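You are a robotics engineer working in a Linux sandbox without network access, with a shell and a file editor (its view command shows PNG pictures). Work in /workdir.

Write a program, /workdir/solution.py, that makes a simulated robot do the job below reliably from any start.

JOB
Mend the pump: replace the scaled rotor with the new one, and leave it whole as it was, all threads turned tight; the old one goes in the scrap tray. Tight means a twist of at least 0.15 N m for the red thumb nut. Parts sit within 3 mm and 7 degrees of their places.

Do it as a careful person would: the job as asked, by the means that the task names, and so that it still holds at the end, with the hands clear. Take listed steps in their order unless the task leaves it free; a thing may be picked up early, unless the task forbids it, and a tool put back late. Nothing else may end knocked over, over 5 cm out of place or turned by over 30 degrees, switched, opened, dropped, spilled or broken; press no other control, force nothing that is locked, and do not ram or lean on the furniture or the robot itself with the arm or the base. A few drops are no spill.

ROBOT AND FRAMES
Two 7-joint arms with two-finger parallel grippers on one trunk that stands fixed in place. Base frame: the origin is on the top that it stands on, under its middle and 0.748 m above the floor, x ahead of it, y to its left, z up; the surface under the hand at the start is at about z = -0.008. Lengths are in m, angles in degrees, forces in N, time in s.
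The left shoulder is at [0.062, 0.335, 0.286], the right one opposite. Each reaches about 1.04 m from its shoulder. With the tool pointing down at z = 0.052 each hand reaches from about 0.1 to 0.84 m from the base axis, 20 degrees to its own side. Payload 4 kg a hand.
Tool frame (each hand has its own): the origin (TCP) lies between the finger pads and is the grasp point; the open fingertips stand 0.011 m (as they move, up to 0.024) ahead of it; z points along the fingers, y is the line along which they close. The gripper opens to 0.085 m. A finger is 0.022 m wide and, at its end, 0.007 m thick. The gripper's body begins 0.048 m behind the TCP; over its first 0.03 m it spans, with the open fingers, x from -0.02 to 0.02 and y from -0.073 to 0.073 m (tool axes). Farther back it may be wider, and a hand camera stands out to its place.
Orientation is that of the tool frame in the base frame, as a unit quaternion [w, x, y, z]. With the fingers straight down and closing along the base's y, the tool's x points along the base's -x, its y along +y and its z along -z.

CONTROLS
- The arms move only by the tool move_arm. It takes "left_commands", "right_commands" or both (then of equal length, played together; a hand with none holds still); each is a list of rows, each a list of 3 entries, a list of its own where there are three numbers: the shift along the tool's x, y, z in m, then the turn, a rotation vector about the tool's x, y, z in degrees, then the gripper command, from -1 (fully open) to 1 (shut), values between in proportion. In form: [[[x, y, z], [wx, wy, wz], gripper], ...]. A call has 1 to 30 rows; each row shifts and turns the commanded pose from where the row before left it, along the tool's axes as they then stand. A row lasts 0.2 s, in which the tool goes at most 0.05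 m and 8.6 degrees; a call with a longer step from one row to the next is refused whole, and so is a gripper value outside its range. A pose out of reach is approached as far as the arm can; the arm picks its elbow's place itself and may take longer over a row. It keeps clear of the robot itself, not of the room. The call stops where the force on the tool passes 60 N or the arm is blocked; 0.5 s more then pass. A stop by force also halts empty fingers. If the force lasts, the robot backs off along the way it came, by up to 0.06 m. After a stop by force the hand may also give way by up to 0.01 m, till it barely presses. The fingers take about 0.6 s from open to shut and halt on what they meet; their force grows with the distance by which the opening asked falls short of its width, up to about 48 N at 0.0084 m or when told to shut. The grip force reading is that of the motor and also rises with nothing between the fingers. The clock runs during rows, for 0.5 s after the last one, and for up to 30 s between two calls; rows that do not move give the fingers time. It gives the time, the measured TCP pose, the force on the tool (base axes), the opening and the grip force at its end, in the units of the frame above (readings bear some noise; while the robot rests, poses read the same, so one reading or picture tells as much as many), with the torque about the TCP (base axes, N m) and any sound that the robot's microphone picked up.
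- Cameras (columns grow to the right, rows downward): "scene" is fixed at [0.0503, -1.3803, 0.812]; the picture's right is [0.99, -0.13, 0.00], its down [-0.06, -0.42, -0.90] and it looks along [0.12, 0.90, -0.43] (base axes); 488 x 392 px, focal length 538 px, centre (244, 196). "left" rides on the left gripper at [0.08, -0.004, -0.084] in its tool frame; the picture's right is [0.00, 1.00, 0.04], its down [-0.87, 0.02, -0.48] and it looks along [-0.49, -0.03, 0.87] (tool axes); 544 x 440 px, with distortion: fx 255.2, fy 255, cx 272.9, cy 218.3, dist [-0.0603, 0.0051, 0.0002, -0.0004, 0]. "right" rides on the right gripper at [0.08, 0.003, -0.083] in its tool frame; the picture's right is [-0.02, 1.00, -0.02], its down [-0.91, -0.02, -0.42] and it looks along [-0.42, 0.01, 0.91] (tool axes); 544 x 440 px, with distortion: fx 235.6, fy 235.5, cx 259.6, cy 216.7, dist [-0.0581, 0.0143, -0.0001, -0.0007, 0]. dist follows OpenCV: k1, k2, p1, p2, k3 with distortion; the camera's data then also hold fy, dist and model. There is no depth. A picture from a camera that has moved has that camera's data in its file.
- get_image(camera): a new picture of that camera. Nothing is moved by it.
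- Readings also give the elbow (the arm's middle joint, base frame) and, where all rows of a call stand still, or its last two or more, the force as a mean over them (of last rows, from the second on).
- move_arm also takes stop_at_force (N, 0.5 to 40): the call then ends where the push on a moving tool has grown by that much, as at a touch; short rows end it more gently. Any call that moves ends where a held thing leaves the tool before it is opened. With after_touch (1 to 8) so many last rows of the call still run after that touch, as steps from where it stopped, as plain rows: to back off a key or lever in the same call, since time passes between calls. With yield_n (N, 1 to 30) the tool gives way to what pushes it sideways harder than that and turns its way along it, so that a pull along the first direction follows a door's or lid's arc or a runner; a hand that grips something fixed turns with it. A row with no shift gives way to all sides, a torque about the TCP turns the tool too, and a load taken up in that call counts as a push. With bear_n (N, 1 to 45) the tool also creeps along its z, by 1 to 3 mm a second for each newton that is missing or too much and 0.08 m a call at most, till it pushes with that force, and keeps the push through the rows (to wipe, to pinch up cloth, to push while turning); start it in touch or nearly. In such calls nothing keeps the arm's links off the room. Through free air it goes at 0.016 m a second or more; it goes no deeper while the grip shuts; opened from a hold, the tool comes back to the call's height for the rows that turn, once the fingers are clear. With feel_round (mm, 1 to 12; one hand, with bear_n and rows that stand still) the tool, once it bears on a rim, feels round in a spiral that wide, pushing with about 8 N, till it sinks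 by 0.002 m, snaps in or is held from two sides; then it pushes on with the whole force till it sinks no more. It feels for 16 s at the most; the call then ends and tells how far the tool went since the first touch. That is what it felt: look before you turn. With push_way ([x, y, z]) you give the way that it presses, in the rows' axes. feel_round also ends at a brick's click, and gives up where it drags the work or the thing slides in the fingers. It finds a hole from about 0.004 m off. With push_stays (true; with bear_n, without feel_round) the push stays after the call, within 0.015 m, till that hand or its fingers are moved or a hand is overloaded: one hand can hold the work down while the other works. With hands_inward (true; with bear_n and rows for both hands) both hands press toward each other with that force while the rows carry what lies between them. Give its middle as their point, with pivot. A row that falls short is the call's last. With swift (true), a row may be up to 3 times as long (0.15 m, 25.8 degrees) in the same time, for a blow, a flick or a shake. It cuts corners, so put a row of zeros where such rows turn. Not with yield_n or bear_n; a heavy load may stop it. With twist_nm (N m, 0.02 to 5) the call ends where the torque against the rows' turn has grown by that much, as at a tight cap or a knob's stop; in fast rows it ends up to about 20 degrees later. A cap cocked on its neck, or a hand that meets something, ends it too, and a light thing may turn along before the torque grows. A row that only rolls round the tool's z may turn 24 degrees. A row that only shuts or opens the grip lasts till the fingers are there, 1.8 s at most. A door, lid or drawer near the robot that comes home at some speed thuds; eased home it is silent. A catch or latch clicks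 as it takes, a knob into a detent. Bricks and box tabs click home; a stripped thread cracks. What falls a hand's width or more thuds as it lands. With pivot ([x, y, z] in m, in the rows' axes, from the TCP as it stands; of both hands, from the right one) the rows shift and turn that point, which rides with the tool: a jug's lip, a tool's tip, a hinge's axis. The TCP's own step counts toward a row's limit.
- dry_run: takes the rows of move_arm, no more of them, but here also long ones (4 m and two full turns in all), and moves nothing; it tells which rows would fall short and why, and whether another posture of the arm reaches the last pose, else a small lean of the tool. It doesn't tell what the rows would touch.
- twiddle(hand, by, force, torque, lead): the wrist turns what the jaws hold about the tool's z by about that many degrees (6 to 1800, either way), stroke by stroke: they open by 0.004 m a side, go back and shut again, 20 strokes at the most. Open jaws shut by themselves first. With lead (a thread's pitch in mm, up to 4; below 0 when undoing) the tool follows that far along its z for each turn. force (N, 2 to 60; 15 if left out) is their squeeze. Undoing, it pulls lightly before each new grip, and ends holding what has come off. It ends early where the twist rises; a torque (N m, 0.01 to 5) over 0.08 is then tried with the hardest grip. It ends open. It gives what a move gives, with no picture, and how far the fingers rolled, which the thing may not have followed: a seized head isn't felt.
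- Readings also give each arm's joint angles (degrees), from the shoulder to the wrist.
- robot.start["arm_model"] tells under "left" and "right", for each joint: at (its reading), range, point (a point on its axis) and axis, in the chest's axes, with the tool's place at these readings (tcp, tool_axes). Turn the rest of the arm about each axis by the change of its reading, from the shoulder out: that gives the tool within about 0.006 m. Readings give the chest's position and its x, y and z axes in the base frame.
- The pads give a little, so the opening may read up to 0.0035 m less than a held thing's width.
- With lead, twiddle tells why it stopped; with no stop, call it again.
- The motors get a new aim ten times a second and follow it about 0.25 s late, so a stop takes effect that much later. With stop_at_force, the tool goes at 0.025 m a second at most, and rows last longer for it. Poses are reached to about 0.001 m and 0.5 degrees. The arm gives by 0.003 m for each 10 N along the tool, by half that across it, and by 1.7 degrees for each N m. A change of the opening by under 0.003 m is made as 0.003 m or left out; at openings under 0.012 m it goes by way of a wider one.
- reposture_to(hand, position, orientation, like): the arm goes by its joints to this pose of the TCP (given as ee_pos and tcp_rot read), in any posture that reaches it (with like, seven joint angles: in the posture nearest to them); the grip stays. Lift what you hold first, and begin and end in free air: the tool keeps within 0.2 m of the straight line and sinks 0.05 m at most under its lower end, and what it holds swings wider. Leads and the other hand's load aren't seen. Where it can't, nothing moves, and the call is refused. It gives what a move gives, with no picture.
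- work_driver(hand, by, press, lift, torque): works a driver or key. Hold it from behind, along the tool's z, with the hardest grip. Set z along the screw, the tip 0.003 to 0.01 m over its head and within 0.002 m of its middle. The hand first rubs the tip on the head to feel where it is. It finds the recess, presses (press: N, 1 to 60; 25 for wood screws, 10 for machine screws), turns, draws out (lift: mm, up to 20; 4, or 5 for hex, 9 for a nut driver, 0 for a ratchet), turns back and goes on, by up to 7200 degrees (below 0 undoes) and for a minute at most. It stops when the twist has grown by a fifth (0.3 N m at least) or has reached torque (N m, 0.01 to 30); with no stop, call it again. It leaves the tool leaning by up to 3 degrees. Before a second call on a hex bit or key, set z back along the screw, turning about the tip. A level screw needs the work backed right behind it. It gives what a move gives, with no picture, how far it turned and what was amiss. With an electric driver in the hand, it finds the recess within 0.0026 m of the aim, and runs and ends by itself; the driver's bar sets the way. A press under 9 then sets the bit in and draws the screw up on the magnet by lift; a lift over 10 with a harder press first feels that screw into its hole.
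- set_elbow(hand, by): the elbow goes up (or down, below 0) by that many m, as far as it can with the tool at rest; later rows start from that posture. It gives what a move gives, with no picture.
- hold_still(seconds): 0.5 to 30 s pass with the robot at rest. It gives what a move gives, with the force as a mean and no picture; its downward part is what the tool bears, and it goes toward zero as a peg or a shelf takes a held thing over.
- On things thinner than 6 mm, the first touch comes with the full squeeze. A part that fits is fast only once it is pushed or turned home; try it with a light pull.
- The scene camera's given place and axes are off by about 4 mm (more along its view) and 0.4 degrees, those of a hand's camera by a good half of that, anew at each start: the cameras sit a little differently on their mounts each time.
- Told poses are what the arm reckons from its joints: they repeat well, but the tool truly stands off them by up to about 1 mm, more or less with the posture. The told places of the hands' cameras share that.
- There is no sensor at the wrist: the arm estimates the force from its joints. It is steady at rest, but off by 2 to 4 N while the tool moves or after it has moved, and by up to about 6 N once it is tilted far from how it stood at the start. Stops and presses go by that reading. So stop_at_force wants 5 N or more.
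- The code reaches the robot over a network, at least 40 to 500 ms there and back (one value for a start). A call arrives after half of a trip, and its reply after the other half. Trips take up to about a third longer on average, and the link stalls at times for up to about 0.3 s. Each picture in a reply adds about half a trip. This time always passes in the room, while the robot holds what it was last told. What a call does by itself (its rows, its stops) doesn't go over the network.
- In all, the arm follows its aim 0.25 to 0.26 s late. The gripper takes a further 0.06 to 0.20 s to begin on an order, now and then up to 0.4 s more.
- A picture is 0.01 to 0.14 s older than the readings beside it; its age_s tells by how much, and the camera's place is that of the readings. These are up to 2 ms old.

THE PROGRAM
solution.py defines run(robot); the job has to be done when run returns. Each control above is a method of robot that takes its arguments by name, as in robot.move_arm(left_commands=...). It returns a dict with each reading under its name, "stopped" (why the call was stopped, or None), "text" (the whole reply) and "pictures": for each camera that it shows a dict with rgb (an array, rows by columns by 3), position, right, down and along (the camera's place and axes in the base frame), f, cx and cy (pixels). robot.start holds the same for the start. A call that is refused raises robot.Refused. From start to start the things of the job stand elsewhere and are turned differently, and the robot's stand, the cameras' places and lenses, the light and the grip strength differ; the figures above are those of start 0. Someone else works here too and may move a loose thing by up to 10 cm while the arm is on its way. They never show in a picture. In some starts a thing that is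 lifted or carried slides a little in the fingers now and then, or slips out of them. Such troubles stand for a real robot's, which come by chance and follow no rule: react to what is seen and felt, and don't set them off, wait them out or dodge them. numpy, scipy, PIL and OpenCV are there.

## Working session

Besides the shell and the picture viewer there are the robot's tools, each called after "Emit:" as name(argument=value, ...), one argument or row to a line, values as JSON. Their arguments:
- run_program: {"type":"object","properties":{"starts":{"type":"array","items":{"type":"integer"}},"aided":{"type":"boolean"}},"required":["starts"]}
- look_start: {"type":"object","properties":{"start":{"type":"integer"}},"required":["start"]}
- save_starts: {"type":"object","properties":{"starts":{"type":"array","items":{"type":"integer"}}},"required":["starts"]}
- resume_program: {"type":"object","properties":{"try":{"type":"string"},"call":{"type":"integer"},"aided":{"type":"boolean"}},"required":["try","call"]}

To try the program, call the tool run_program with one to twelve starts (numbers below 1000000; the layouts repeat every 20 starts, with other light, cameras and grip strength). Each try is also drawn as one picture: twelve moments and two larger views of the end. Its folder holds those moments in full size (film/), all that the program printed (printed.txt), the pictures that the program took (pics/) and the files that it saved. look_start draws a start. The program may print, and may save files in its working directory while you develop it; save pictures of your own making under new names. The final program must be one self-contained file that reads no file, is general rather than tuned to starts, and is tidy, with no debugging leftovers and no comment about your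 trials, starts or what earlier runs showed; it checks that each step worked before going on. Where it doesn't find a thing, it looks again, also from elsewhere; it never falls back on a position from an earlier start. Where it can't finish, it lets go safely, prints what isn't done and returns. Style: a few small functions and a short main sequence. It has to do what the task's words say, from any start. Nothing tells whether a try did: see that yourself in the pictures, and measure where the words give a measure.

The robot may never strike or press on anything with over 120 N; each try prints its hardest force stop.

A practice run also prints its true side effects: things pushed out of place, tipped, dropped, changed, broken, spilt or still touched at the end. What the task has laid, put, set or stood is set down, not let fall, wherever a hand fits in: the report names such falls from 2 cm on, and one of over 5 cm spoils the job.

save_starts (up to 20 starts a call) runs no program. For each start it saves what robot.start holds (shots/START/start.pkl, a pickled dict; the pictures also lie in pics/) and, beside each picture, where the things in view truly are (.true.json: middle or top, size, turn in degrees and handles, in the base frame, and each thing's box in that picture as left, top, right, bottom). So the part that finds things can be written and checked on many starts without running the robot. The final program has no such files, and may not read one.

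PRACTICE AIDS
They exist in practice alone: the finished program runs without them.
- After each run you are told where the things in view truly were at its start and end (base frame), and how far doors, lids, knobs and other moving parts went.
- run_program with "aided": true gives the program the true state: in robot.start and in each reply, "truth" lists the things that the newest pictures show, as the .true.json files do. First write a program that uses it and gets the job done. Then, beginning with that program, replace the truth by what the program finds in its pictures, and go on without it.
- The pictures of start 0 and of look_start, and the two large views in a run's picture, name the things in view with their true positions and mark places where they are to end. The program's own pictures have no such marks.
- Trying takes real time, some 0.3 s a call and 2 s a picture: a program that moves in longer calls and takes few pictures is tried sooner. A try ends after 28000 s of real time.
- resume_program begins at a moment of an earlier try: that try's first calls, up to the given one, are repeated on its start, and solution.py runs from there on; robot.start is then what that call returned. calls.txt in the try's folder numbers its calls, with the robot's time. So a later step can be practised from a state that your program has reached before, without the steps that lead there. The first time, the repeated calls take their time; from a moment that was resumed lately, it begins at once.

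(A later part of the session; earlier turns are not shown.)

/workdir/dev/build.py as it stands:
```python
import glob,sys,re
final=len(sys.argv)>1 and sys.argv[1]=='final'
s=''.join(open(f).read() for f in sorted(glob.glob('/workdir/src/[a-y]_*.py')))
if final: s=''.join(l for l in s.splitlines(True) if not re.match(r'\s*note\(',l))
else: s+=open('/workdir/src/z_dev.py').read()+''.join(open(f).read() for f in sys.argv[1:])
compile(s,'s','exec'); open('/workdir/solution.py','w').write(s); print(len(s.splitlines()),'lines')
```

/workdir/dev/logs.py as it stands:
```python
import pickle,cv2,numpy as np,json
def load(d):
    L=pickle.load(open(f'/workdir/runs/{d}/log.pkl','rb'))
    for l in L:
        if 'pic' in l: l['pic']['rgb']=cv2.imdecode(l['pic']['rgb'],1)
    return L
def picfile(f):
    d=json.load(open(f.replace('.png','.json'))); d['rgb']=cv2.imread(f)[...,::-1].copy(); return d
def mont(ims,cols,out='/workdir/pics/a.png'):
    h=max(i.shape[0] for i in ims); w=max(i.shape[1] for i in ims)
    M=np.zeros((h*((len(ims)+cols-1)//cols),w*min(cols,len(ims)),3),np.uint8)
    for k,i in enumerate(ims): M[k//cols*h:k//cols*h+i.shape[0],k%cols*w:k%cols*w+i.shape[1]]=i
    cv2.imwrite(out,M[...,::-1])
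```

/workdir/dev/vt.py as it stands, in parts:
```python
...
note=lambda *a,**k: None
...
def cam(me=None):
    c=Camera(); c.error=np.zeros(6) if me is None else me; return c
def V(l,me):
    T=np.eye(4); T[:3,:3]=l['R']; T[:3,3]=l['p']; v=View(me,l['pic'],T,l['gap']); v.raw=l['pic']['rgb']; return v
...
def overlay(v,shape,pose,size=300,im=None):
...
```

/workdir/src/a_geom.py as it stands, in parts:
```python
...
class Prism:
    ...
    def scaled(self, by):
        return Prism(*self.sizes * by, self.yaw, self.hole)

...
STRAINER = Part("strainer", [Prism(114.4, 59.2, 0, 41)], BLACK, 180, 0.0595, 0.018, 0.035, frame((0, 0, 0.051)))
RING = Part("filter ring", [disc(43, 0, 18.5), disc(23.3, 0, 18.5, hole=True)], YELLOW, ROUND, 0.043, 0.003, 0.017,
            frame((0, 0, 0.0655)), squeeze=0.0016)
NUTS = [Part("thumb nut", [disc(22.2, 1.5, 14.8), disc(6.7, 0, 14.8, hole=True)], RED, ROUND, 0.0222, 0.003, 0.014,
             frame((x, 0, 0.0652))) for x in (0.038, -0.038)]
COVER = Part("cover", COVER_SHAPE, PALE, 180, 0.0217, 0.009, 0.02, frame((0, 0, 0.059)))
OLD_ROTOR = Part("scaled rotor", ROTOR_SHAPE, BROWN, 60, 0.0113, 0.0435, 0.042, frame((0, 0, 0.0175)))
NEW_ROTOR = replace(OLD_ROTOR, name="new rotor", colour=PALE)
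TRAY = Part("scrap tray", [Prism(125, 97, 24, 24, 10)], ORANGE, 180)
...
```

```bash
cd /workdir
grep -v '^    \.' runs/013_start0/out.txt | cut -c1-150 | head -100
```

```text
#23 touch [0.2228 0.1388 0.0856] -0.0013640303969998657 [ 0.0002 -0.0008 -0.0025 -0.1165 -0.0021 -0.0305] 
#24 pump [0.2229 0.1389 0.043 ] 1.0071067829156002 [ 0.0001 -0.0012 -0.0014 -0.0871  0.0009 -0.0167] 0.6458118479422674 
#24 locate scrap tray [(0.61, array([ 0.299, -0.156, -0.008])), (0.61, array([ 0.299, -0.156, -0.008])), (0.61, array([ 0.299, -0.157, -0.009])), (0.6
#24 locate new rotor [(0.31, array([ 0.306,  0.306, -0.008])), (0.31, array([ 0.306,  0.306, -0.008])), (0.3, array([ 0.306,  0.306, -0.008])), (0.3, 
#24 plan strainer [(np.float64(2.01), 180)] 
#26 sees strainer 0.75 [ 0.1  0.1 -0. ] ERR [-1.  -0.  -0.4] yaw 0 tilt 0
#28 sees strainer 0.8 [0.1 0.2 0.1] ERR [-1.   0.2 -0.3] yaw -0 tilt 0
#30 sees strainer 0.8 [-0.3 -0.2  0.2] ERR [-1.3  0.1 -0.1] yaw -0 tilt 0
#32 hold strainer 0.74 [-0.1 -0.  -0. ] 0.0 ERR [-1.4  0.  -0.1] yaw -0 tilt 0
#37 hold strainer 0.68 [ 0.4  0.2 -0.2] 0.1 ERR [-1.1  0.1 -0. ] yaw 0 tilt 0
#38 put strainer True [-0.1  0.4  0.2] 
#41 sees strainer 0.71 [ 0.2 -0.1 -0.2] ERR [-1.   0.3  0.3] yaw -0 tilt 0
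#41 plan filter ring [(np.float64(2.64), 180)] 
#44 sees filter ring 0.78 [-0.1  0.4  0.1] ERR [-1.2  0.2 -0. ] yaw 0 tilt 0
#46 sees filter ring 0.77 [0.  0.1 0.1] ERR [-1.2  0.3  0.1] yaw 0 tilt 0
#48 sees filter ring 0.73 [ 0.3 -0.   0.3] ERR [-1.   0.3  0.3] yaw 0 tilt 0
#50 hold filter ring 0.63 [-0.1 -0.1  0. ] 0.0 ERR [-1.1  0.2  0.3] yaw 0 tilt 0
#55 hold filter ring 0.76 [ 0.2 -0.4  0.4] 0.3 ERR [-1.   0.8  0.5] yaw 0 tilt 0
#56 put filter ring True [0.1 0.1 0.4] 
#59 sees filter ring 0.81 [ 0.2 -0.1  0. ] ERR [-0.8  0.9  0.3] yaw 0 tilt 0
#59 plan thumb nut [(np.float64(2.03), 180)] 
#62 sees thumb nut 0.63 [-0.2  0.   0. ] ERR [-1.4  0.1 -0.3] yaw 0 tilt 0
#64 sees thumb nut 0.63 [0.  0.6 0.1] ERR [-1.4  0.8 -0.2] yaw 0 tilt 0
#66 sees thumb nut 0.58 [ 0.2 -0.3  0.1] ERR [-1.1  0.4 -0. ] yaw 0 tilt 0
#68 hold thumb nut 0.35 [0.  0.1 0. ] 0.0 ERR [-1.   0.5 -0. ] yaw 0 tilt 0
#132 hold thumb nut 0.41 [-0.  -0.4 -4.8] 0.1 ERR [-2.1 -0.9 -2.1] yaw -3 tilt 1
#133 put thumb nut True [-1.2 -0.2  1.7] 
#136 sees thumb nut 0.73 [ 2.5  0.5 -0.2] ERR [0.1 1.2 1.6] yaw -3 tilt 0
#136 plan thumb nut [(np.float64(2.29), 180)] 
#139 sees thumb nut 0.72 [0.1 0.5 0. ] ERR [-1.   0.1 -0.2] yaw -5 tilt 0
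#141 sees thumb nut 0.66 [ 0.1 -0.2  0.2] ERR [-0.9 -0.1 -0.1] yaw -5 tilt 0
#143 sees thumb nut 0.63 [-0.1  0.2  0.1] ERR [-0.9  0.1  0.1] yaw -5 tilt 0
#145 hold thumb nut 0.42 [ 0.  -0.1  0. ] 0.0 ERR [-1.1  0.1  0.1] yaw -5 tilt 0
#203 hold thumb nut 0.06 [ 0.1 -0.   2.1] 0.2 ERR [-1.1  0.4 -7.5] yaw 6 tilt 0
#204 put thumb nut True [-0.4  0.9 -5.3] 
#207 sees thumb nut 0.69 [-0.5 -2.7  0.2] ERR [-0.9 -1.9 -5. ] yaw 7 tilt 0
#207 plan cover [(np.float64(3.47), 180)] 
#210 sees cover 0.71 [0.2 1.2 0.1] ERR [-1.   0.1 -0.6] yaw -1 tilt 0
#212 sees cover 0.66 [0.2 0.1 0.2] ERR [-0.8  0.2 -0.3] yaw -1 tilt 0
#214 sees cover 0.56 [ 0.1 -0.1  0.3] ERR [-0.7  0.1 -0. ] yaw -1 tilt 0
#216 hold cover 0.4 [-0.  -0.8 -0. ] 0.0 ERR [-0.5  0.1 -0. ] yaw -1 tilt 0
#221 hold cover 0.59 [ 0.2 -0.  -0.2] 0.4 ERR [-1.   0.7  0.4] yaw 0 tilt 0
#222 put cover True [0.  0.4 0.9] 
#225 sees cover 0.78 [-0.1 -0.2 -0.4] ERR [-1.   0.3  0.5] yaw -0 tilt 0
#228 sees scrap tray 0.58 [-0.4 -0.2  0.1] ERR [-2.8  0.4 -0.2] yaw -0 tilt 0
#228 plan scaled rotor [(np.float64(3.64), 180)] 
#228 plan scaled rotor [(np.float64(3.64), 180)] 
#230 sees scaled rotor 0.36 [-0.3  0.5 -0. ] ERR [-1.4  0.4  0.5] yaw -0 tilt 0
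#232 sees scaled rotor 0.36 [ 0.2  0.1 -0. ] ERR [-1.2  0.5  0.5] yaw -0 tilt 0
#234 sees scaled rotor 0.21 [ 0.1  0.2 -0. ] ERR [-1.1  0.8  0.5] yaw -0 tilt 0
#236 hold scaled rotor 0.11 [-0.3  0.8 -0. ] 0.0 ERR [ 0.6  0.4 -0.5] yaw 1 tilt 1
#241 hold scaled rotor 0.37 [ 0.1 -0.8 -1.6] 0.6 ERR [-0.3  0.8  0.9] yaw 2 tilt 1
#242 put scaled rotor True [0.6 0.1 1.3] 
#245 sees scaled rotor 0.41 [ 0.3  0.5 -0.1] ERR [0.5 0.9 1.4] yaw -1 tilt 0
#245 plan new rotor [(np.float64(4.25), 180)] 
#245 plan new rotor [(np.float64(4.25), 180)] 
#248 sees new rotor 0.45 [-0.6  0.3 -0.1] ERR [-1.   0.3  0.3] yaw 0 tilt 0
#250 sees new rotor 0.43 [ 0.4 -0.  -0.1] ERR [-0.6  0.3  0.2] yaw -0 tilt 0
#252 sees new rotor 0.38 [-0.1 -0.1 -0.3] ERR [-0.7  0.2 -0.1] yaw -0 tilt 0
#254 hold new rotor 0.36 [-0.2 -0.   0. ] 0.0 ERR [-0.7  0.1 -0.1] yaw -1 tilt 0
#259 hold new rotor 0.31 [-0.1 -0.   0.4] 0.3 ERR [-0.7 -0.1 -0.4] yaw 0 tilt 1
#260 put new rotor True [-0.1  0.2 -0.8] 
#263 sees new rotor 0.41 [-0.2 -0.1 -0. ] ERR [-1.1  0.6 -0.2] yaw -0 tilt 0
#263 plan cover [(np.float64(3.24), 180)] 
#263 plan cover [(np.float64(3.24), 180)] 
#266 sees cover 0.79 [-0.4  0.1 -0.3] ERR [-1.4  0.3  0.2] yaw -0 tilt 0
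#268 sees cover 0.79 [ 0.1 -0.1 -0. ] ERR [-1.3  0.2  0.2] yaw -0 tilt 0
#270 sees cover 0.7 [0.  0.1 0.4] ERR [-1.3  0.3  0.6] yaw 0 tilt 0
#272 hold cover 0.55 [-0.1 -1.1  0. ] 0.0 ERR [-1.3  0.3  0.6] yaw 0 tilt 0
#276 hold cover 0.51 [0.2 0.2 0.2] 0.2 ERR [-0.5  0.2  0.1] yaw -0 tilt 0
#277 put cover True [-0.1  0.8  0.6] 
#280 sees cover 0.7 [-0.4  0.2  0.1] ERR [-0.5  0.7  0. ] yaw 0 tilt 0
#280 plan thumb nut [(np.float64(1.82), 180)] 
#280 plan thumb nut [(np.float64(1.82), 180)] 
#283 sees thumb nut 0.72 [-0.4  0.8  0.1] ERR [-1.3 -1.1 -4.9] yaw 7 tilt 0
#285 sees thumb nut 0.6 [-0.3 -0.8  0.2] ERR [-1.5 -1.9 -4.7] yaw 7 tilt 0
#287 sees thumb nut 0.55 [ 0.  -0.5  0.3] ERR [-1.5 -2.5 -4.4] yaw 7 tilt 0
#289 hold thumb nut 0.45 [-0.3 -1.4 -0. ] 0.0 ERR [-1.9 -3.3 -4.4] yaw 7 tilt 0
#293 hold thumb nut 0.38 [ 0.1 -0.1  0.3] 0.4 ERR [-1.1 -3.8 -4.3] yaw 6 tilt 0
#294 put thumb nut True [0.2 0.8 1.5] 
#297 sees thumb nut -0.06 [-1.1  2.  -0.1] ERR [  3.  -10.2   5.1] yaw -0 tilt 90
#297 TROUBLE the thumb nut did not stay in its place 
#300 sees thumb nut 0.0 [-1.8  2.  -0.1] ERR [  2.2 -10.1   5.1] yaw -0 tilt 90
#300 locate thumb nut [(0.31, array([ 0.204,  0.083, -0.008])), (0.29, array([ 0.204,  0.084, -0.008]))] 
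#300 plan thumb nut [(np.float64(4.53), 180)] 
#300 plan thumb nut [(np.float64(4.53), 180)] 
#303 sees thumb nut 0.16 [-0.4  0.   0. ] ERR [54.2 50.5  0. ] yaw -0 tilt 0
#303 locate thumb nut [(0.2, array([ 0.204,  0.086, -0.008])), (0.07, array([ 0.162,  0.047, -0.008]))] 
#303 TROUBLE the thumb nut is not where it was 
#306 sees thumb nut 0.04 [ 0.5 -2.5  0.1] ERR [55.1 47.9  0.1] yaw -0 tilt 0
#306 locate thumb nut [(0.2, array([ 0.196,  0.098, -0.008]))] 
#309 locate thumb nut [(0.27, array([ 0.214,  0.102, -0.008]))] 
#309 plan thumb nut [(np.float64(5.88), 180)] 
#309 plan thumb nut [(np.float64(5.88), 180)] 
#312 sees thumb nut 0.0 [ 0.6  1.5 -0. ] ERR [ -2.2 -10.9 -69. ] yaw 3 tilt 90
#312 locate thumb nut [(0.19, array([ 0.193,  0.07 , -0.008])), (0.06, array([ 0.199,  0.087, -0.008]))] 
#312 TROUBLE the thumb nut is not where it was 
#315 sees thumb nut -0.04 [-1.2  0.3 -0. ] ERR [ -4.  -12.2 -69. ] yaw 3 tilt 90
#315 locate thumb nut [(0.3, array([ 0.2  ,  0.084, -0.008])), (0.29, array([ 0.2  ,  0.085, -0.008]))] 
#315 plan thumb nut [(np.float64(4.43), 180)] 
```

```bash
cd /workdir && awk '/^#68 /,/^#132 /' runs/013_start0/out.txt | cut -c1-150 | sed -n '1,16p;50,70p'; grep -A3 twist_nm runs/013_start17/out.txt | cut -c1-290 | sed -n '1,5p;30,46p'; tail -22 runs/013_start17/out.txt | cut -c1-200; grep -v '^    \.' runs/013_start17/out.txt | grep -E 'TROUB|put|plan'
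```

```text
#68 hold thumb nut 0.35 [0.  0.1 0. ] 0.0 ERR [-1.   0.5 -0. ] yaw 0 tilt 0
    .69 123.6 1 [0.2248 0.1779 0.0845] f [-3.3  2.1  1.7] tz -0.01 gap 0.0293 q [75 43  5 86 -4 51 18]
    .70 126.9 13 [0.2246 0.1781 0.0835] f [-1.8 -0.4  2. ] tz 0.09 gap 0.0293 q [ 95  48  41  86 -35  58 -96]
    .71 128.3 1 [0.2241 0.1783 0.0842] f [-2.4 -1.2  1.5] tz -0.06 gap 0.0223 q [ 95  48  41  86 -35  58 -96]
    .72 133.4 22 [0.227  0.1771 0.0849] f [-1.4 -1.8  2.9] tz 0.02 gap 0.0223 q [ 60  45 -20  85  18  53 103]
    .73 134.6 2 [0.227  0.177  0.0849] f [ 0.9 -1.2 -1.8] tz 0.01 gap 0.0223 q [ 60  45 -20  85  18  53 103]
    .74 135.5 1 [0.227  0.177  0.0849] f [ 0.4 -3.1  3.5] tz 0.0 gap 0.0223 q [ 60  45 -20  85  18  53 103]
    .75 137.2 1 [0.227  0.1771 0.0849] f [-2.4  0.4  1.4] tz 0.0 gap 0.0293 q [ 60  45 -20  85  18  53 103]
    .76 142.1 21 [0.2247 0.178  0.0837] f [ 0.5 -0.7  0.4] tz 0.1 gap 0.0293 q [ 93  48  38  87 -33  57 -81]
    .77 143.2 1 [0.2242 0.1776 0.0843] f [-2.  -2.   1.6] tz 0.02 gap 0.0223 q [ 93  48  38  87 -33  57 -81]
    .78 148.4 22 [0.2266 0.1774 0.085 ] f [-2.2 -2.2  2.2] tz 0.06 gap 0.0223 q [ 58  46 -25  85  22  54 117]
    .79 149.5 2 [0.2267 0.1775 0.085 ] f [-1.1 -0.1 -3.6] tz 0.05 gap 0.0223 q [ 58  46 -25  85  22  54 117]
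    .80 150.4 1 [0.2267 0.1775 0.085 ] f [-0.2 -3.8  3.4] tz 0.01 gap 0.0223 q [ 58  46 -25  84  22  54 117]
    .81 152.4 1 [0.2266 0.1776 0.085 ] f [-3.4  1.2 -0.5] tz 0.18 gap 0.0293 q [ 58  46 -25  84  22  54 117]
    .82 157.5 22 [0.2245 0.1785 0.0844] f [-2.3 -0.4  0.3] tz -0.06 gap 0.0293 q [ 93  47  37  87 -32  57 -79]
    .83 158.6 1 [0.2237 0.1776 0.0844] f [-4.2 -3.1  1.7] tz 0.0 gap 0.0216 q [ 93  47  37  87 -32  57 -78]
    .117 243.5 1 [0.2263 0.1773 0.0851] f [-2.5  0.3 -0.5] tz 0.02 gap 0.0293 q [ 56  47 -28  85  25  54 120]
    .118 248.7 22 [0.2246 0.1785 0.0843] f [-2.   3.4 -0.4] tz -0.02 gap 0.0293 q [ 92  47  35  87 -30  56 -78]
    .119 250.5 1 [0.2241 0.1773 0.0843] f [-2.6  0.4  0. ] tz -0.03 gap 0.0211 q [ 92  47  35  86 -30  56 -78]
    .120 255.6 22 [0.2266 0.1774 0.0852] f [-1.8 -2.2  1.3] tz 0.14 gap 0.0211 q [ 56  47 -27  85  25  54 120]
    .121 256.8 2 [0.2266 0.1774 0.0852] f [-0.9 -0.7 -3.6] tz 0.15 gap 0.0211 q [ 56  47 -27  85  25  54 120]
    .122 257.7 1 [0.2266 0.1774 0.0852] f [-1.2 -2.8  1.5] tz 0.12 gap 0.0211 q [ 56  47 -27  85  25  54 120]
    .123 259.4 1 [0.2267 0.1774 0.0853] f [-2.5  1.5 -1.2] tz 0.04 gap 0.0288 q [ 56  47 -28  85  25  54 120]
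    .124 264.5 22 [0.2247 0.178  0.0845] f [-2.4  2.3  1.1] tz -0.06 gap 0.0288 q [ 92  47  35  86 -30  57 -78]
    .125 265.8 1 [0.2241 0.1777 0.0841] f [-3.1 -0.6  1.9] tz 0.02 gap 0.0221 q [ 92  47  35  86 -30  57 -77]
    .126 270.9 22 [0.2261 0.1777 0.0847] f [-1.1 -0.4  0. ] tz 0.07 gap 0.0221 q [ 56  47 -28  85  24  54 120]
    .127 272.1 2 [0.2259 0.178  0.0872] f [-1.1 -0.4  0.8] tz 0.02 gap 0.0221 q [ 56  47 -28  84  24  55 120]
    .128 273.8 5 [0.225  0.1785 0.1016] f [-3.8  0.3 -2.9] tz 0.0 gap 0.0221 q [ 56  46 -28  84  24  57 121]
    .129 275.1 3 [0.2248 0.1778 0.1171] f [-3.   0.6 -2.4] tz 0.06 gap 0.0221 q [ 56  44 -29  83  23  59 121]
    .130 280.8 25 [0.1481 0.0339 0.1169] f [-1.   0.4 -1.4] tz 0.04 gap 0.0221 q [ 88  25  16 116 -10  40 -24]
    .131 282.9 7 [0.1486 0.0338 0.0368] f [-3.1 -0.4  2. ] tz 0.03 gap 0.0221 q [ 84  35  11 120 -14  26 -21]
#132 hold thumb nut 0.41 [-0.  -0.4 -4.8] 0.1 ERR [-2.1 -0.9 -2.1] yaw -3 tilt 1
    .335 590.4 22 twist_nm=0.2 [0.4629 0.0389 0.0934] f [-1.1  0.2 -0.4] tz -0.14 gap 0.0195 q [ 40  44  -4  82   4  54 -25] !! stopped in row 15 (right hand): the torque grew by the amount asked; the commanded pose is now the measured one
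    .336 591.9 1 [0.4629 0.0389 0.0934] f [-0.2  0.7 -0.3] tz -0.13 gap 0.0276 q [ 40  44  -4  82   4  54 -25]
    .337 593.1 1 [0.4629 0.0389 0.0934] f [ 0.3  0.8 -0.6] tz -0.12 gap 0.0195 q [ 40  44  -4  82   4  54 -25]
    .338 598.8 15 twist_nm=0.3 [0.4629 0.039  0.0933] f [ 0.2  0.2 -0.6] tz 0.04 gap 0.0195 q [ 44  44   4  82  -3  54 -50]
    .339 599.8 1 [0.4629 0.039  0.0932] f [ 0.4  0.  -0.7] tz 0.03 gap 0.0276 q [ 44  44   3  82  -3  54 -50]
    .364 671.5 15 twist_nm=0.3 [0.4626 0.039  0.0927] f [ 0.  -1.3 -1.2] tz -0.09 gap 0.0195 q [ 46  44   6  82  -5  54 -53]
    .365 673.0 1 [0.4626 0.039  0.0927] f [ 0.1 -1.3 -1.4] tz -0.09 gap 0.0276 q [ 46  44   6  82  -5  54 -53]
    .366 677.0 16 [0.4625 0.039  0.0928] f [-0.5  0.1 -0.1] tz -0.08 gap 0.0276 q [ 22  50 -38  82  34  59  91]
    .367 678.0 1 [0.4626 0.039  0.0927] f [-0.3  0.1 -0.1] tz -0.1 gap 0.0203 q [ 22  50 -38  82  34  59  91]
    .368 680.9 22 twist_nm=0.2 [0.4631 0.0391 0.0925] f [ 1.  -0.9  0.2] tz 0.02 gap 0.0203 q [ 34  45 -16  82  14  54  17] !! stopped in row 10 (right hand): the torque grew by the amount asked; the commanded pose is now the measured one
    .369 682.4 1 [0.463  0.0392 0.0924] f [ 0.6 -1.5 -0.1] tz 0.03 gap 0.0273 q [ 34  45 -16  82  14  54  17]
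    .370 683.6 1 [0.463  0.0392 0.0924] f [ 0.8 -1.5  0.2] tz 0.04 gap 0.0203 q [ 34  45 -16  82  14  54  17]
    .371 687.3 15 twist_nm=0.3 [0.4633 0.0393 0.0925] f [ 0.3 -1.3 -1.7] tz 0.0 gap 0.0203 q [38 44 -8 82  7 54 -8]
    .372 688.8 1 [0.4633 0.0393 0.0924] f [ 0.1 -1.  -1.9] tz 0.01 gap 0.0273 q [38 44 -8 82  7 54 -8]
    .373 691.8 12 [0.4634 0.039  0.0922] f [-0.8 -0.9 -0.2] tz 0.06 gap 0.0273 q [ 21  51 -40  81  36  60 100]
    .374 693.8 1 [0.4635 0.039  0.0921] f [-0.5 -0.8  0.2] tz 0.03 gap 0.0208 q [ 21  51 -40  81  35  60 100]
    .375 699.6 22 twist_nm=0.2 [0.463  0.0393 0.0912] f [-0.3 -0.5 -2.5] tz -0.01 gap 0.0208 q [  55   45   22   83  -18   55 -101]
    .376 701.4 1 [0.4632 0.0396 0.0926] f [-0.4  0.  -0.2] tz -0.13 gap 0.0276 q [  55   45   21   83  -18   55 -101]
    .377 706.2 21 [0.4631 0.0391 0.0921] f [0.3 0.1 0.1] tz 0.02 gap 0.0276 q [ 23  49 -36  82  32  58  83]
    .378 707.4 1 [0.4631 0.0392 0.0929] f [ 0.4 -0.6  0.1] tz -0.07 gap 0.0213 q [ 23  49 -36  82  31  58  83]
    .379 712.8 22 twist_nm=0.2 [0.4633 0.0387 0.092 ] f [ 2.  -1.8  0.6] tz -0.01 gap 0.0208 q [  57   46   26   83  -22   56 -116]
    .380 713.9 1 [0.4633 0.0387 0.0921] f [ 1.4 -1.7  0.2] tz -0.01 gap 0.0276 q [  57   46   26   83  -22   56 -117]
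    .495 938.4 10 stop_at_force=8 [ 0.4086 -0.077   0.0363] f [-0.1 -1.5 -0.9] tz 0.03 gap 0.0741 q [ 33  39  -3 109   4  32 -32]
#496 sees strainer 0.77 [ 0.1 -0.1  0. ] ERR [-0.7 -0.3  0.3] yaw -0 tilt 0
    .497 939.9 1 [ 0.4086 -0.0768  0.0367] f [-0.7 -1.5 -0.5] tz -0.05 gap 0.0559 q [ 34  39  -3 109   4  33 -32]
#498 hold strainer 0.68 [0.1 0.3 0. ] 0.0 ERR [-0.5  0.4  0.3] yaw -0 tilt 0
    .499 941.7 5 [ 0.4093 -0.0768  0.0477] f [-0.7 -1.  -0.9] tz -0.22 gap 0.0559 q [ 34  38  -3 108   4  34 -32]
    .500 943.7 7 [ 0.4085 -0.0768  0.1375] f [ 0.6 -0.4 -1.8] tz -0.33 gap 0.0559 q [ 33  28  -4 104   3  48 -31]
    .501 945.8 7 [0.4978 0.0429 0.1375] f [-0.8 -0.1 -1.8] tz -0.12 gap 0.0559 q [ 39  44  -3  72   3  64 -35]
#502 hold strainer 0.68 [-0.4  0.2  0.4] 0.4 ERR [ 0.2 -0.2 -0.3] yaw -0 tilt 0
    .503 949.7 18 stop_at_force=6 [0.4983 0.0431 0.0863] f [-1.2 -0.9  1.3] tz -0.1 gap 0.0559 q [ 39  48  -3  75   3  57 -36] !! stopped in row 15 (right hand): the force on the tool changed by as mu
#503 put strainer True [ 0.1 -0.1  1.2] 
    .504 951.0 3 [0.4985 0.0434 0.0862] f [-2.3 -2.   5.7] tz -0.06 gap 0.0559 q [ 39  48  -3  74   3  58 -36]
    .505 952.2 3 [0.4985 0.0434 0.0861] f [-2.8 -1.9  9.9] tz -0.06 gap 0.0559 q [ 39  48  -3  75   3  58 -35]
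    .506 953.4 3 [0.4985 0.0435 0.086 ] f [-4.2 -3.1 14.8] tz -0.05 gap 0.0559 q [ 39  48  -3  74   3  58 -35]
    .507 954.6 3 [0.4985 0.0436 0.086 ] f [-5.7 -4.4 19.7] tz -0.02 gap 0.0559 q [ 39  48  -3  74   3  58 -35]
    .508 955.8 3 [0.4985 0.0436 0.0859] f [-7.1 -5.9 24.5] tz 0.01 gap 0.0559 q [ 39  48  -3  75   3  58 -35]
    .509 957.1 3 [0.4982 0.0431 0.085 ] f [-8.3 -6.6 26.5] tz 0.07 gap 0.0559 q [ 39  48  -3  75   3  57 -35] !! heard: snap
    .510 958.9 6 [0.4981 0.043  0.085 ] f [ 0.   0.3 -1.8] tz 0.09 gap 0.0559 q [ 39  48  -3  75   3  57 -35]
    .511 959.9 1 [0.4981 0.043  0.0859] f [-0.3 -0.1 -0.7] tz -0.22 gap 0.0728 q [ 39  48  -3  75   3  57 -35]
    .512 961.7 6 [0.4976 0.0428 0.1357] f [ 0.  -0.9 -0.9] tz -0.17 gap 0.0728 q [ 39  45  -3  72   2  64 -35]
#513 sees strainer 0.77 [-0.2  0.4  0.1] ERR [-0.7  0.3 -0.7] yaw -0 tilt 0
    .514 963.6 5 [0.4988 0.0431 0.2359] f [-0.3  0.4 -0.4] tz 0.06 gap 0.0728 q [ 39  40  -3  62   2  79 -35]
#514 END clock 963.6 cpu 26 pics 104 
#24 plan strainer [(np.float64(1.85), 180)] 
#38 put strainer True [ 0.8  1.1 -0.4] 
#41 plan filter ring [(np.float64(2.44), 180)] 
#56 put filter ring True [-0.2 -0.1 -0.9] 
#59 plan thumb nut [(np.float64(2.24), 180)] 
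#127 put thumb nut True [ 0.2  0.8 -5.3] 
#130 plan thumb nut [(np.float64(2.16), 180)] 
#198 put thumb nut True [-0.4  0.7  0.9] 
#201 plan cover [(np.float64(3.26), 180)] 
#216 put cover True [ 0.7 -0.  -0.1] 
#222 plan scaled rotor [] 
#222 plan scaled rotor [(np.float64(3.65), 180)] 
#236 put scaled rotor True [ 0.1  0.3 -1.3] 
#239 plan scaled rotor [(np.float64(7.91), 155), (np.float64(12.14), 165), (np.float64(8.02), 155)] 
#255 put scaled rotor True [0.8 0.8 0. ] 
#258 plan new rotor [] 
#258 plan new rotor [(np.float64(5.68), 155), (np.float64(3.68), 165), (np.float64(3.73), 165), (np.float64(6.18), 155)] 
#274 put new rotor True [ 0.8  0.5 -0.1] 
#277 plan new rotor [(np.float64(3.46), 180)] 
#292 put new rotor True [-0.2  0.1 -1.5] 
#295 plan cover [(np.float64(3.05), 180)] 
#295 plan cover [(np.float64(3.05), 180)] 
#310 put cover True [0.6 1.1 0.3] 
#313 plan thumb nut [(np.float64(1.98), 180)] 
#313 plan thumb nut [(np.float64(1.98), 180)] 
#327 put thumb nut True [ 0.8 -0.2 -0.8] 
#396 plan thumb nut [(np.float64(2.09), 180)] 
#396 plan thumb nut [(np.float64(2.09), 180)] 
#410 put thumb nut True [0.4 0.6 1.2] 
#413 TROUBLE the thumb nut did not stay in its place 
#416 plan thumb nut [(np.float64(9.44), 180)] 
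#416 plan thumb nut [(np.float64(9.44), 180)] 
#430 put thumb nut True [ 0.2  0.1 -0.7] 
#471 plan filter ring [(np.float64(2.32), 180)] 
#471 plan filter ring [(np.float64(2.32), 180)] 
#486 put filter ring True [ 0.4  0.6 -0.4] 
#489 plan strainer [(np.float64(1.7), 180)] 
#489 plan strainer [(np.float64(1.7), 180)] 
#503 put strainer True [ 0.1 -0.1  1.2] 
```

```bash
cd /workdir && cat > dev/lg.sh <<'E'
#!/bin/bash
# lg.sh run from to
awk -v a=$2 -v b=$3 '{n=$1; gsub(/[#.]/,"",n); if (n+0>=a && n+0<=b) print}' /workdir/runs/$1/out.txt | sed -E 's/ \(right hand\)//; s/the commanded pose is now the measured one/cmd=meas/; s/the force on the tool changed.*asked/FORCE/; s/ +/ /g; s/np.float64//g' | cut -c1-${4:-190}
E
chmod +x dev/lg.sh; cat > dev/show.py <<'E'
from vt import *
L=load(sys.argv[1]); ims=[]; full='-f' in sys.argv
ALL={p.name:p for p in (STRAINER,RING,NUTS[0],COVER,OLD_ROTOR,NEW_ROTOR,TRAY)}
for a in sys.argv[2:]:
    if a=='-f': continue
    if '_' in a: L=load(a); continue
    for l in L:
        if l['tag']==int(a):
            v=V(l,cam(l['error']))
            if l.get('fits') and not full:
                k,name,pose,sizes=l['fits'][-1]; sh=ALL[name].shape
                im=overlay(v,[p.scaled(sizes[0][0]/sh[0].sizes[0]) for p in sh],pose)
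            else: im=v.raw.copy()
            cv2.putText(im,a,(3,14),0,.5,(255,255,0)); ims.append(im)
mont(ims,3 if full else 5)
E
dev/lg.sh 013_start17 388 432; dev/lg.sh 013_start17 462 471; cd dev; python show.py 013_start17 413 416 419 421 423 013_start0 132 203 234 236 297
```

```text
 .388 741.5 25 [0.463 0.039 0.0918] f [-1.6 -1.7 -1.7] tz -0.11 gap 0.0276 q [ 24 49 -34 82 30 58 75]
 .389 742.7 1 [0.4635 0.039 0.0919] f [-1.6 -1.5 -1.2] tz -0.07 gap 0.0203 q [ 24 49 -34 82 30 58 76]
 .390 743.6 22 twist_nm=0.2 [0.4634 0.039 0.0919] f [-0.3 -0.4 1.8] tz 0.07 gap 0.02 q [ 24 49 -33 82 30 58 75] !! stopped in row 2: the torque grew by the amount asked; cmd=meas
 .391 744.6 1 [0.4634 0.039 0.0918] f [ 0.2 -1.1 1.1] tz 0.1 gap 0.0276 q [ 24 49 -33 82 30 58 75]
 .392 745.8 1 [0.4634 0.039 0.0918] f [ 0.2 -1. 1.1] tz 0.18 gap 0.02 q [ 24 49 -33 82 30 58 75]
 .393 746.8 15 twist_nm=0.3 [0.4635 0.039 0.0918] f [-0.1 -0.8 0.2] tz 0.0 gap 0.0195 q [ 24 49 -33 82 30 58 74] !! stopped in row 2: the torque grew by the amount asked; cmd=meas
 .394 748.2 1 [0.4635 0.039 0.0918] f [-0.7 -1.2 0.1] tz 0.12 gap 0.0276 q [ 24 49 -33 82 30 58 75]
 .395 750.1 6 [0.4636 0.0388 0.1424] f [-0.2 0.4 -0.5] tz -0.27 gap 0.0276 q [ 24 45 -35 79 27 64 76]
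#396 sees thumb nut 0.7 [-0.1 0.3 -0.1] ERR [-0.1 0.2 0.3] yaw -6 tilt 0
#396 plan thumb nut [((2.09), 180)] 
#396 plan thumb nut [((2.09), 180)] 
 .397 755.4 22 [ 0.5122 -0.1072 0.1278] f [ 0.6 -0.7 -2.1] tz 0.04 gap 0.0387 q [ 28 37 3 90 -2 54 -33]
 .398 756.9 4 [ 0.5115 -0.1078 0.0961] f [ 0.7 0.8 -0.6] tz -0.04 gap 0.0387 q [ 28 39 2 92 -2 49 -33]
#399 sees thumb nut 0.71 [0.3 1. 0. ] ERR [-2.7 -0.3 -5.1] yaw 6 tilt 0
 .400 758.5 4 [ 0.5123 -0.1058 0.0489] f [ 0.5 -0.5 -0.9] tz 0.1 gap 0.0387 q [ 28 44 2 94 -2 43 -33]
#401 sees thumb nut 0.63 [-0.6 -0. 0.2] ERR [-3.2 -0.4 -4.9] yaw 6 tilt 0
 .402 761.1 9 stop_at_force=8 [ 0.5119 -0.1065 0.0217] f [-1.3 -0.6 1.9] tz 0.07 gap 0.0387 q [ 28 46 2 95 -2 39 -33]
#403 sees thumb nut 0.57 [-0.5 -0.1 0.2] ERR [-3.7 -0.4 -4.7] yaw 6 tilt 0
 .404 762.6 1 [ 0.5126 -0.1067 0.0231] f [-0.9 -1.5 3.7] tz -0.1 gap 0.0208 q [ 28 46 2 95 -2 39 -33]
#405 hold thumb nut 0.49 [-0.1 0.4 -0. ] 0.0 ERR [-3.8 0.2 -4.7] yaw 6 tilt 0
 .406 764.5 5 [ 0.5126 -0.1063 0.0327] f [-0.9 0. -2.3] tz -0.2 gap 0.0208 q [ 28 45 2 94 -2 40 -33]
 .407 766.5 7 [ 0.5122 -0.1068 0.1269] f [-0.7 -0.4 -2.7] tz -0.17 gap 0.0208 q [ 28 36 3 90 -2 53 -33]
 .408 768.5 7 [0.5351 0.0475 0.1269] f [-0.3 -0.2 -0.5] tz -0.01 gap 0.0208 q [ 38 49 0 65 1 66 -32]
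#409 hold thumb nut 0.45 [ 0.1 -0.2 -0.1] 0.5 ERR [-3.1 -0.8 -4.7] yaw 7 tilt 0
 .410 771.7 13 stop_at_force=6 [0.5356 0.0479 0.0972] f [-0.6 -0.5 -0.6] tz 0.04 gap 0.0208 q [ 38 50 0 68 1 61 -32] !! stopped in row 11: FORCE; the commanded pose now lies on the row's lin
#410 put thumb nut True [0.4 0.6 1.2] 
 .411 773.1 1 [0.5356 0.0478 0.097 ] f [-0.7 -0.5 -1.4] tz 0.04 gap 0.0369 q [ 38 50 0 68 1 61 -32]
 .412 774.9 6 [0.535 0.0475 0.1469] f [-0.5 1.1 -2.2] tz -0.17 gap 0.0369 q [ 38 47 0 64 1 68 -32]
#413 sees thumb nut 0.0 [-2.8 -0.1 0.1] ERR [68.9 8.7 8.6] yaw -6 tilt 0
#413 TROUBLE the thumb nut did not stay in its place 
 .414 776.4 3 [0.535 0.0473 0.1486] f [-0.3 0.9 -1.3] tz -0.25 gap 0.0369 q [ 38 47 0 64 1 68 -32]
 .415 777.6 1 [0.5352 0.0473 0.1494] f [-0.1 0.8 -1.1] tz -0.27 gap 0.0853 q [ 38 47 0 64 1 68 -32]
#416 sees thumb nut 0.0 [-2.6 -0.1 0.1] ERR [69.1 8.7 8.6] yaw -6 tilt 0
#416 locate thumb nut [(0.75, array([ 0.585, 0.143, -0.001])), (0.43, array([ 0.33 , 0.024, -0.001]))] 
#416 plan thumb nut [((9.44), 180)] 
#416 plan thumb nut [((9.44), 180)] 
 .417 781.6 15 [0.5842 0.1428 0.1285] f [ 0.3 -0.1 -0.8] tz 0.16 gap 0.0387 q [ 45 69 18 21 -17 91 -128]
 .418 783.0 4 [0.5859 0.1436 0.1009] f [-0.6 -0.1 0. ] tz 0.01 gap 0.0387 q [ 45 70 18 25 -17 87 -128]
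#419 sees thumb nut 0.76 [ 0.5 -0.3 -0.1] ERR [-0.1 -0.3 -0.1] yaw -2 tilt 0
 .420 784.7 4 [0.5863 0.143 0.0537] f [ 1.1 -1. -1.1] tz 0.0 gap 0.0387 q [ 46 71 18 30 -17 80 -127]
#421 sees thumb nut 0.76 [ 0.1 0.1 -0. ] ERR [-0. -0.2 -0.1] yaw -2 tilt 0
 .422 787.5 10 stop_at_force=8 [0.5858 0.1429 0.0263] f [-0.6 0.9 -1.3] tz 0.38 gap 0.0387 q [ 46 73 17 32 -17 77 -127]
#423 sees thumb nut 0.68 [-0. -0.2 -0. ] ERR [-0. -0.4 -0.2] yaw -2 tilt 0
 .424 789.0 1 [0.5859 0.1429 0.0265] f [-0.6 0.9 -1.2] tz 0.38 gap 0.0213 q [ 46 73 17 32 -17 77 -127]
#425 hold thumb nut 0.55 [ 0.1 0.2 -0. ] 0.0 ERR [-0.2 -0.5 -0.2] yaw -2 tilt 0
 .426 790.8 5 [0.5855 0.1427 0.0387] f [ 0.7 0. -1.5] tz -0.07 gap 0.0213 q [ 46 72 17 32 -17 78 -127]
 .427 792.8 7 [0.5858 0.1427 0.1248] f [-0.5 -0.1 -2.2] tz -0.09 gap 0.0213 q [ 45 69 18 23 -16 90 -128]
 .428 796.5 15 [0.5333 0.0471 0.1257] f [ 0.9 0.4 -1.5] tz -0.01 gap 0.0213 q [ 37 49 -3 65 2 66 -34]
#429 hold thumb nut 0.51 [-0.1 -0.1 -0.5] 0.3 ERR [0.6 0.1 0.5] yaw -3 tilt 0
 .430 799.6 13 stop_at_force=6 [0.5341 0.0472 0.0938] f [ 0.4 -0.5 0.4] tz 0.1 gap 0.0213 q [ 37 51 -3 66 2 62 -33] !! stopped in row 11: FORCE; the commanded pose now lies on the row's line
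#430 put thumb nut True [ 0.2 0.1 -0.7] 
 .431 801.0 1 [0.5341 0.0472 0.0937] f [ 0.1 -0.6 0. ] tz 0.11 gap 0.038 q [ 37 51 -3 66 2 62 -33]
 .432 802.8 6 [0.5339 0.0474 0.1437] f [ 0.4 -0.3 -1.5] tz -0.24 gap 0.038 q [ 37 48 -3 63 2 69 -33]
 .462 889.0 1 [0.5342 0.0467 0.094 ] f [-0.3 0.6 0.1] tz 0.08 gap 0.0276 q [ 49 52 23 67 -20 64 -120]
 .463 894.0 22 [0.5341 0.0468 0.0937] f [ 1. -1.9 -1. ] tz -0.17 gap 0.0276 q [ 24 56 -33 66 30 66 89]
 .464 895.1 1 [0.5346 0.0468 0.0936] f [ 1.4 -0.6 -0.7] tz -0.13 gap 0.0208 q [ 24 56 -33 66 30 66 89]
 .465 896.3 22 twist_nm=0.2 [0.5345 0.0466 0.0935] f [-1. -0.4 -2. ] tz -0.09 gap 0.0208 q [ 25 55 -29 66 26 66 74] !! stopped in row 3: the torque grew by the amount asked; cmd=meas
 .466 897.3 1 [0.5345 0.0465 0.0936] f [-1. -0.9 -2.1] tz -0.1 gap 0.0276 q [ 25 55 -29 66 26 66 74]
 .467 898.5 1 [0.5346 0.0466 0.0935] f [-0.9 -0.8 -2. ] tz -0.1 gap 0.0208 q [ 25 55 -29 66 26 66 74]
 .468 901.4 15 twist_nm=0.3 [0.5345 0.0464 0.0935] f [-0.1 0.2 -1.9] tz 0.08 gap 0.0208 q [ 26 54 -26 66 23 65 60] !! stopped in row 9: the torque grew by the amount asked; cmd=meas
 .469 902.4 1 [0.5344 0.0464 0.0936] f [ 0.5 1. -0.5] tz 0.08 gap 0.0276 q [ 26 54 -26 66 23 65 60]
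 .470 904.2 6 [0.5341 0.0464 0.143 ] f [-0.5 -1.5 -1.6] tz -0.12 gap 0.0276 q [ 26 51 -27 63 22 71 62]
#471 sees thumb nut 0.68 [-0.1 -0.3 0. ] ERR [-0. -0.2 -1.6] yaw 6 tilt 0
#471 plan filter ring [((2.32), 180)] 
#471 plan filter ring [((2.32), 180)] 
```

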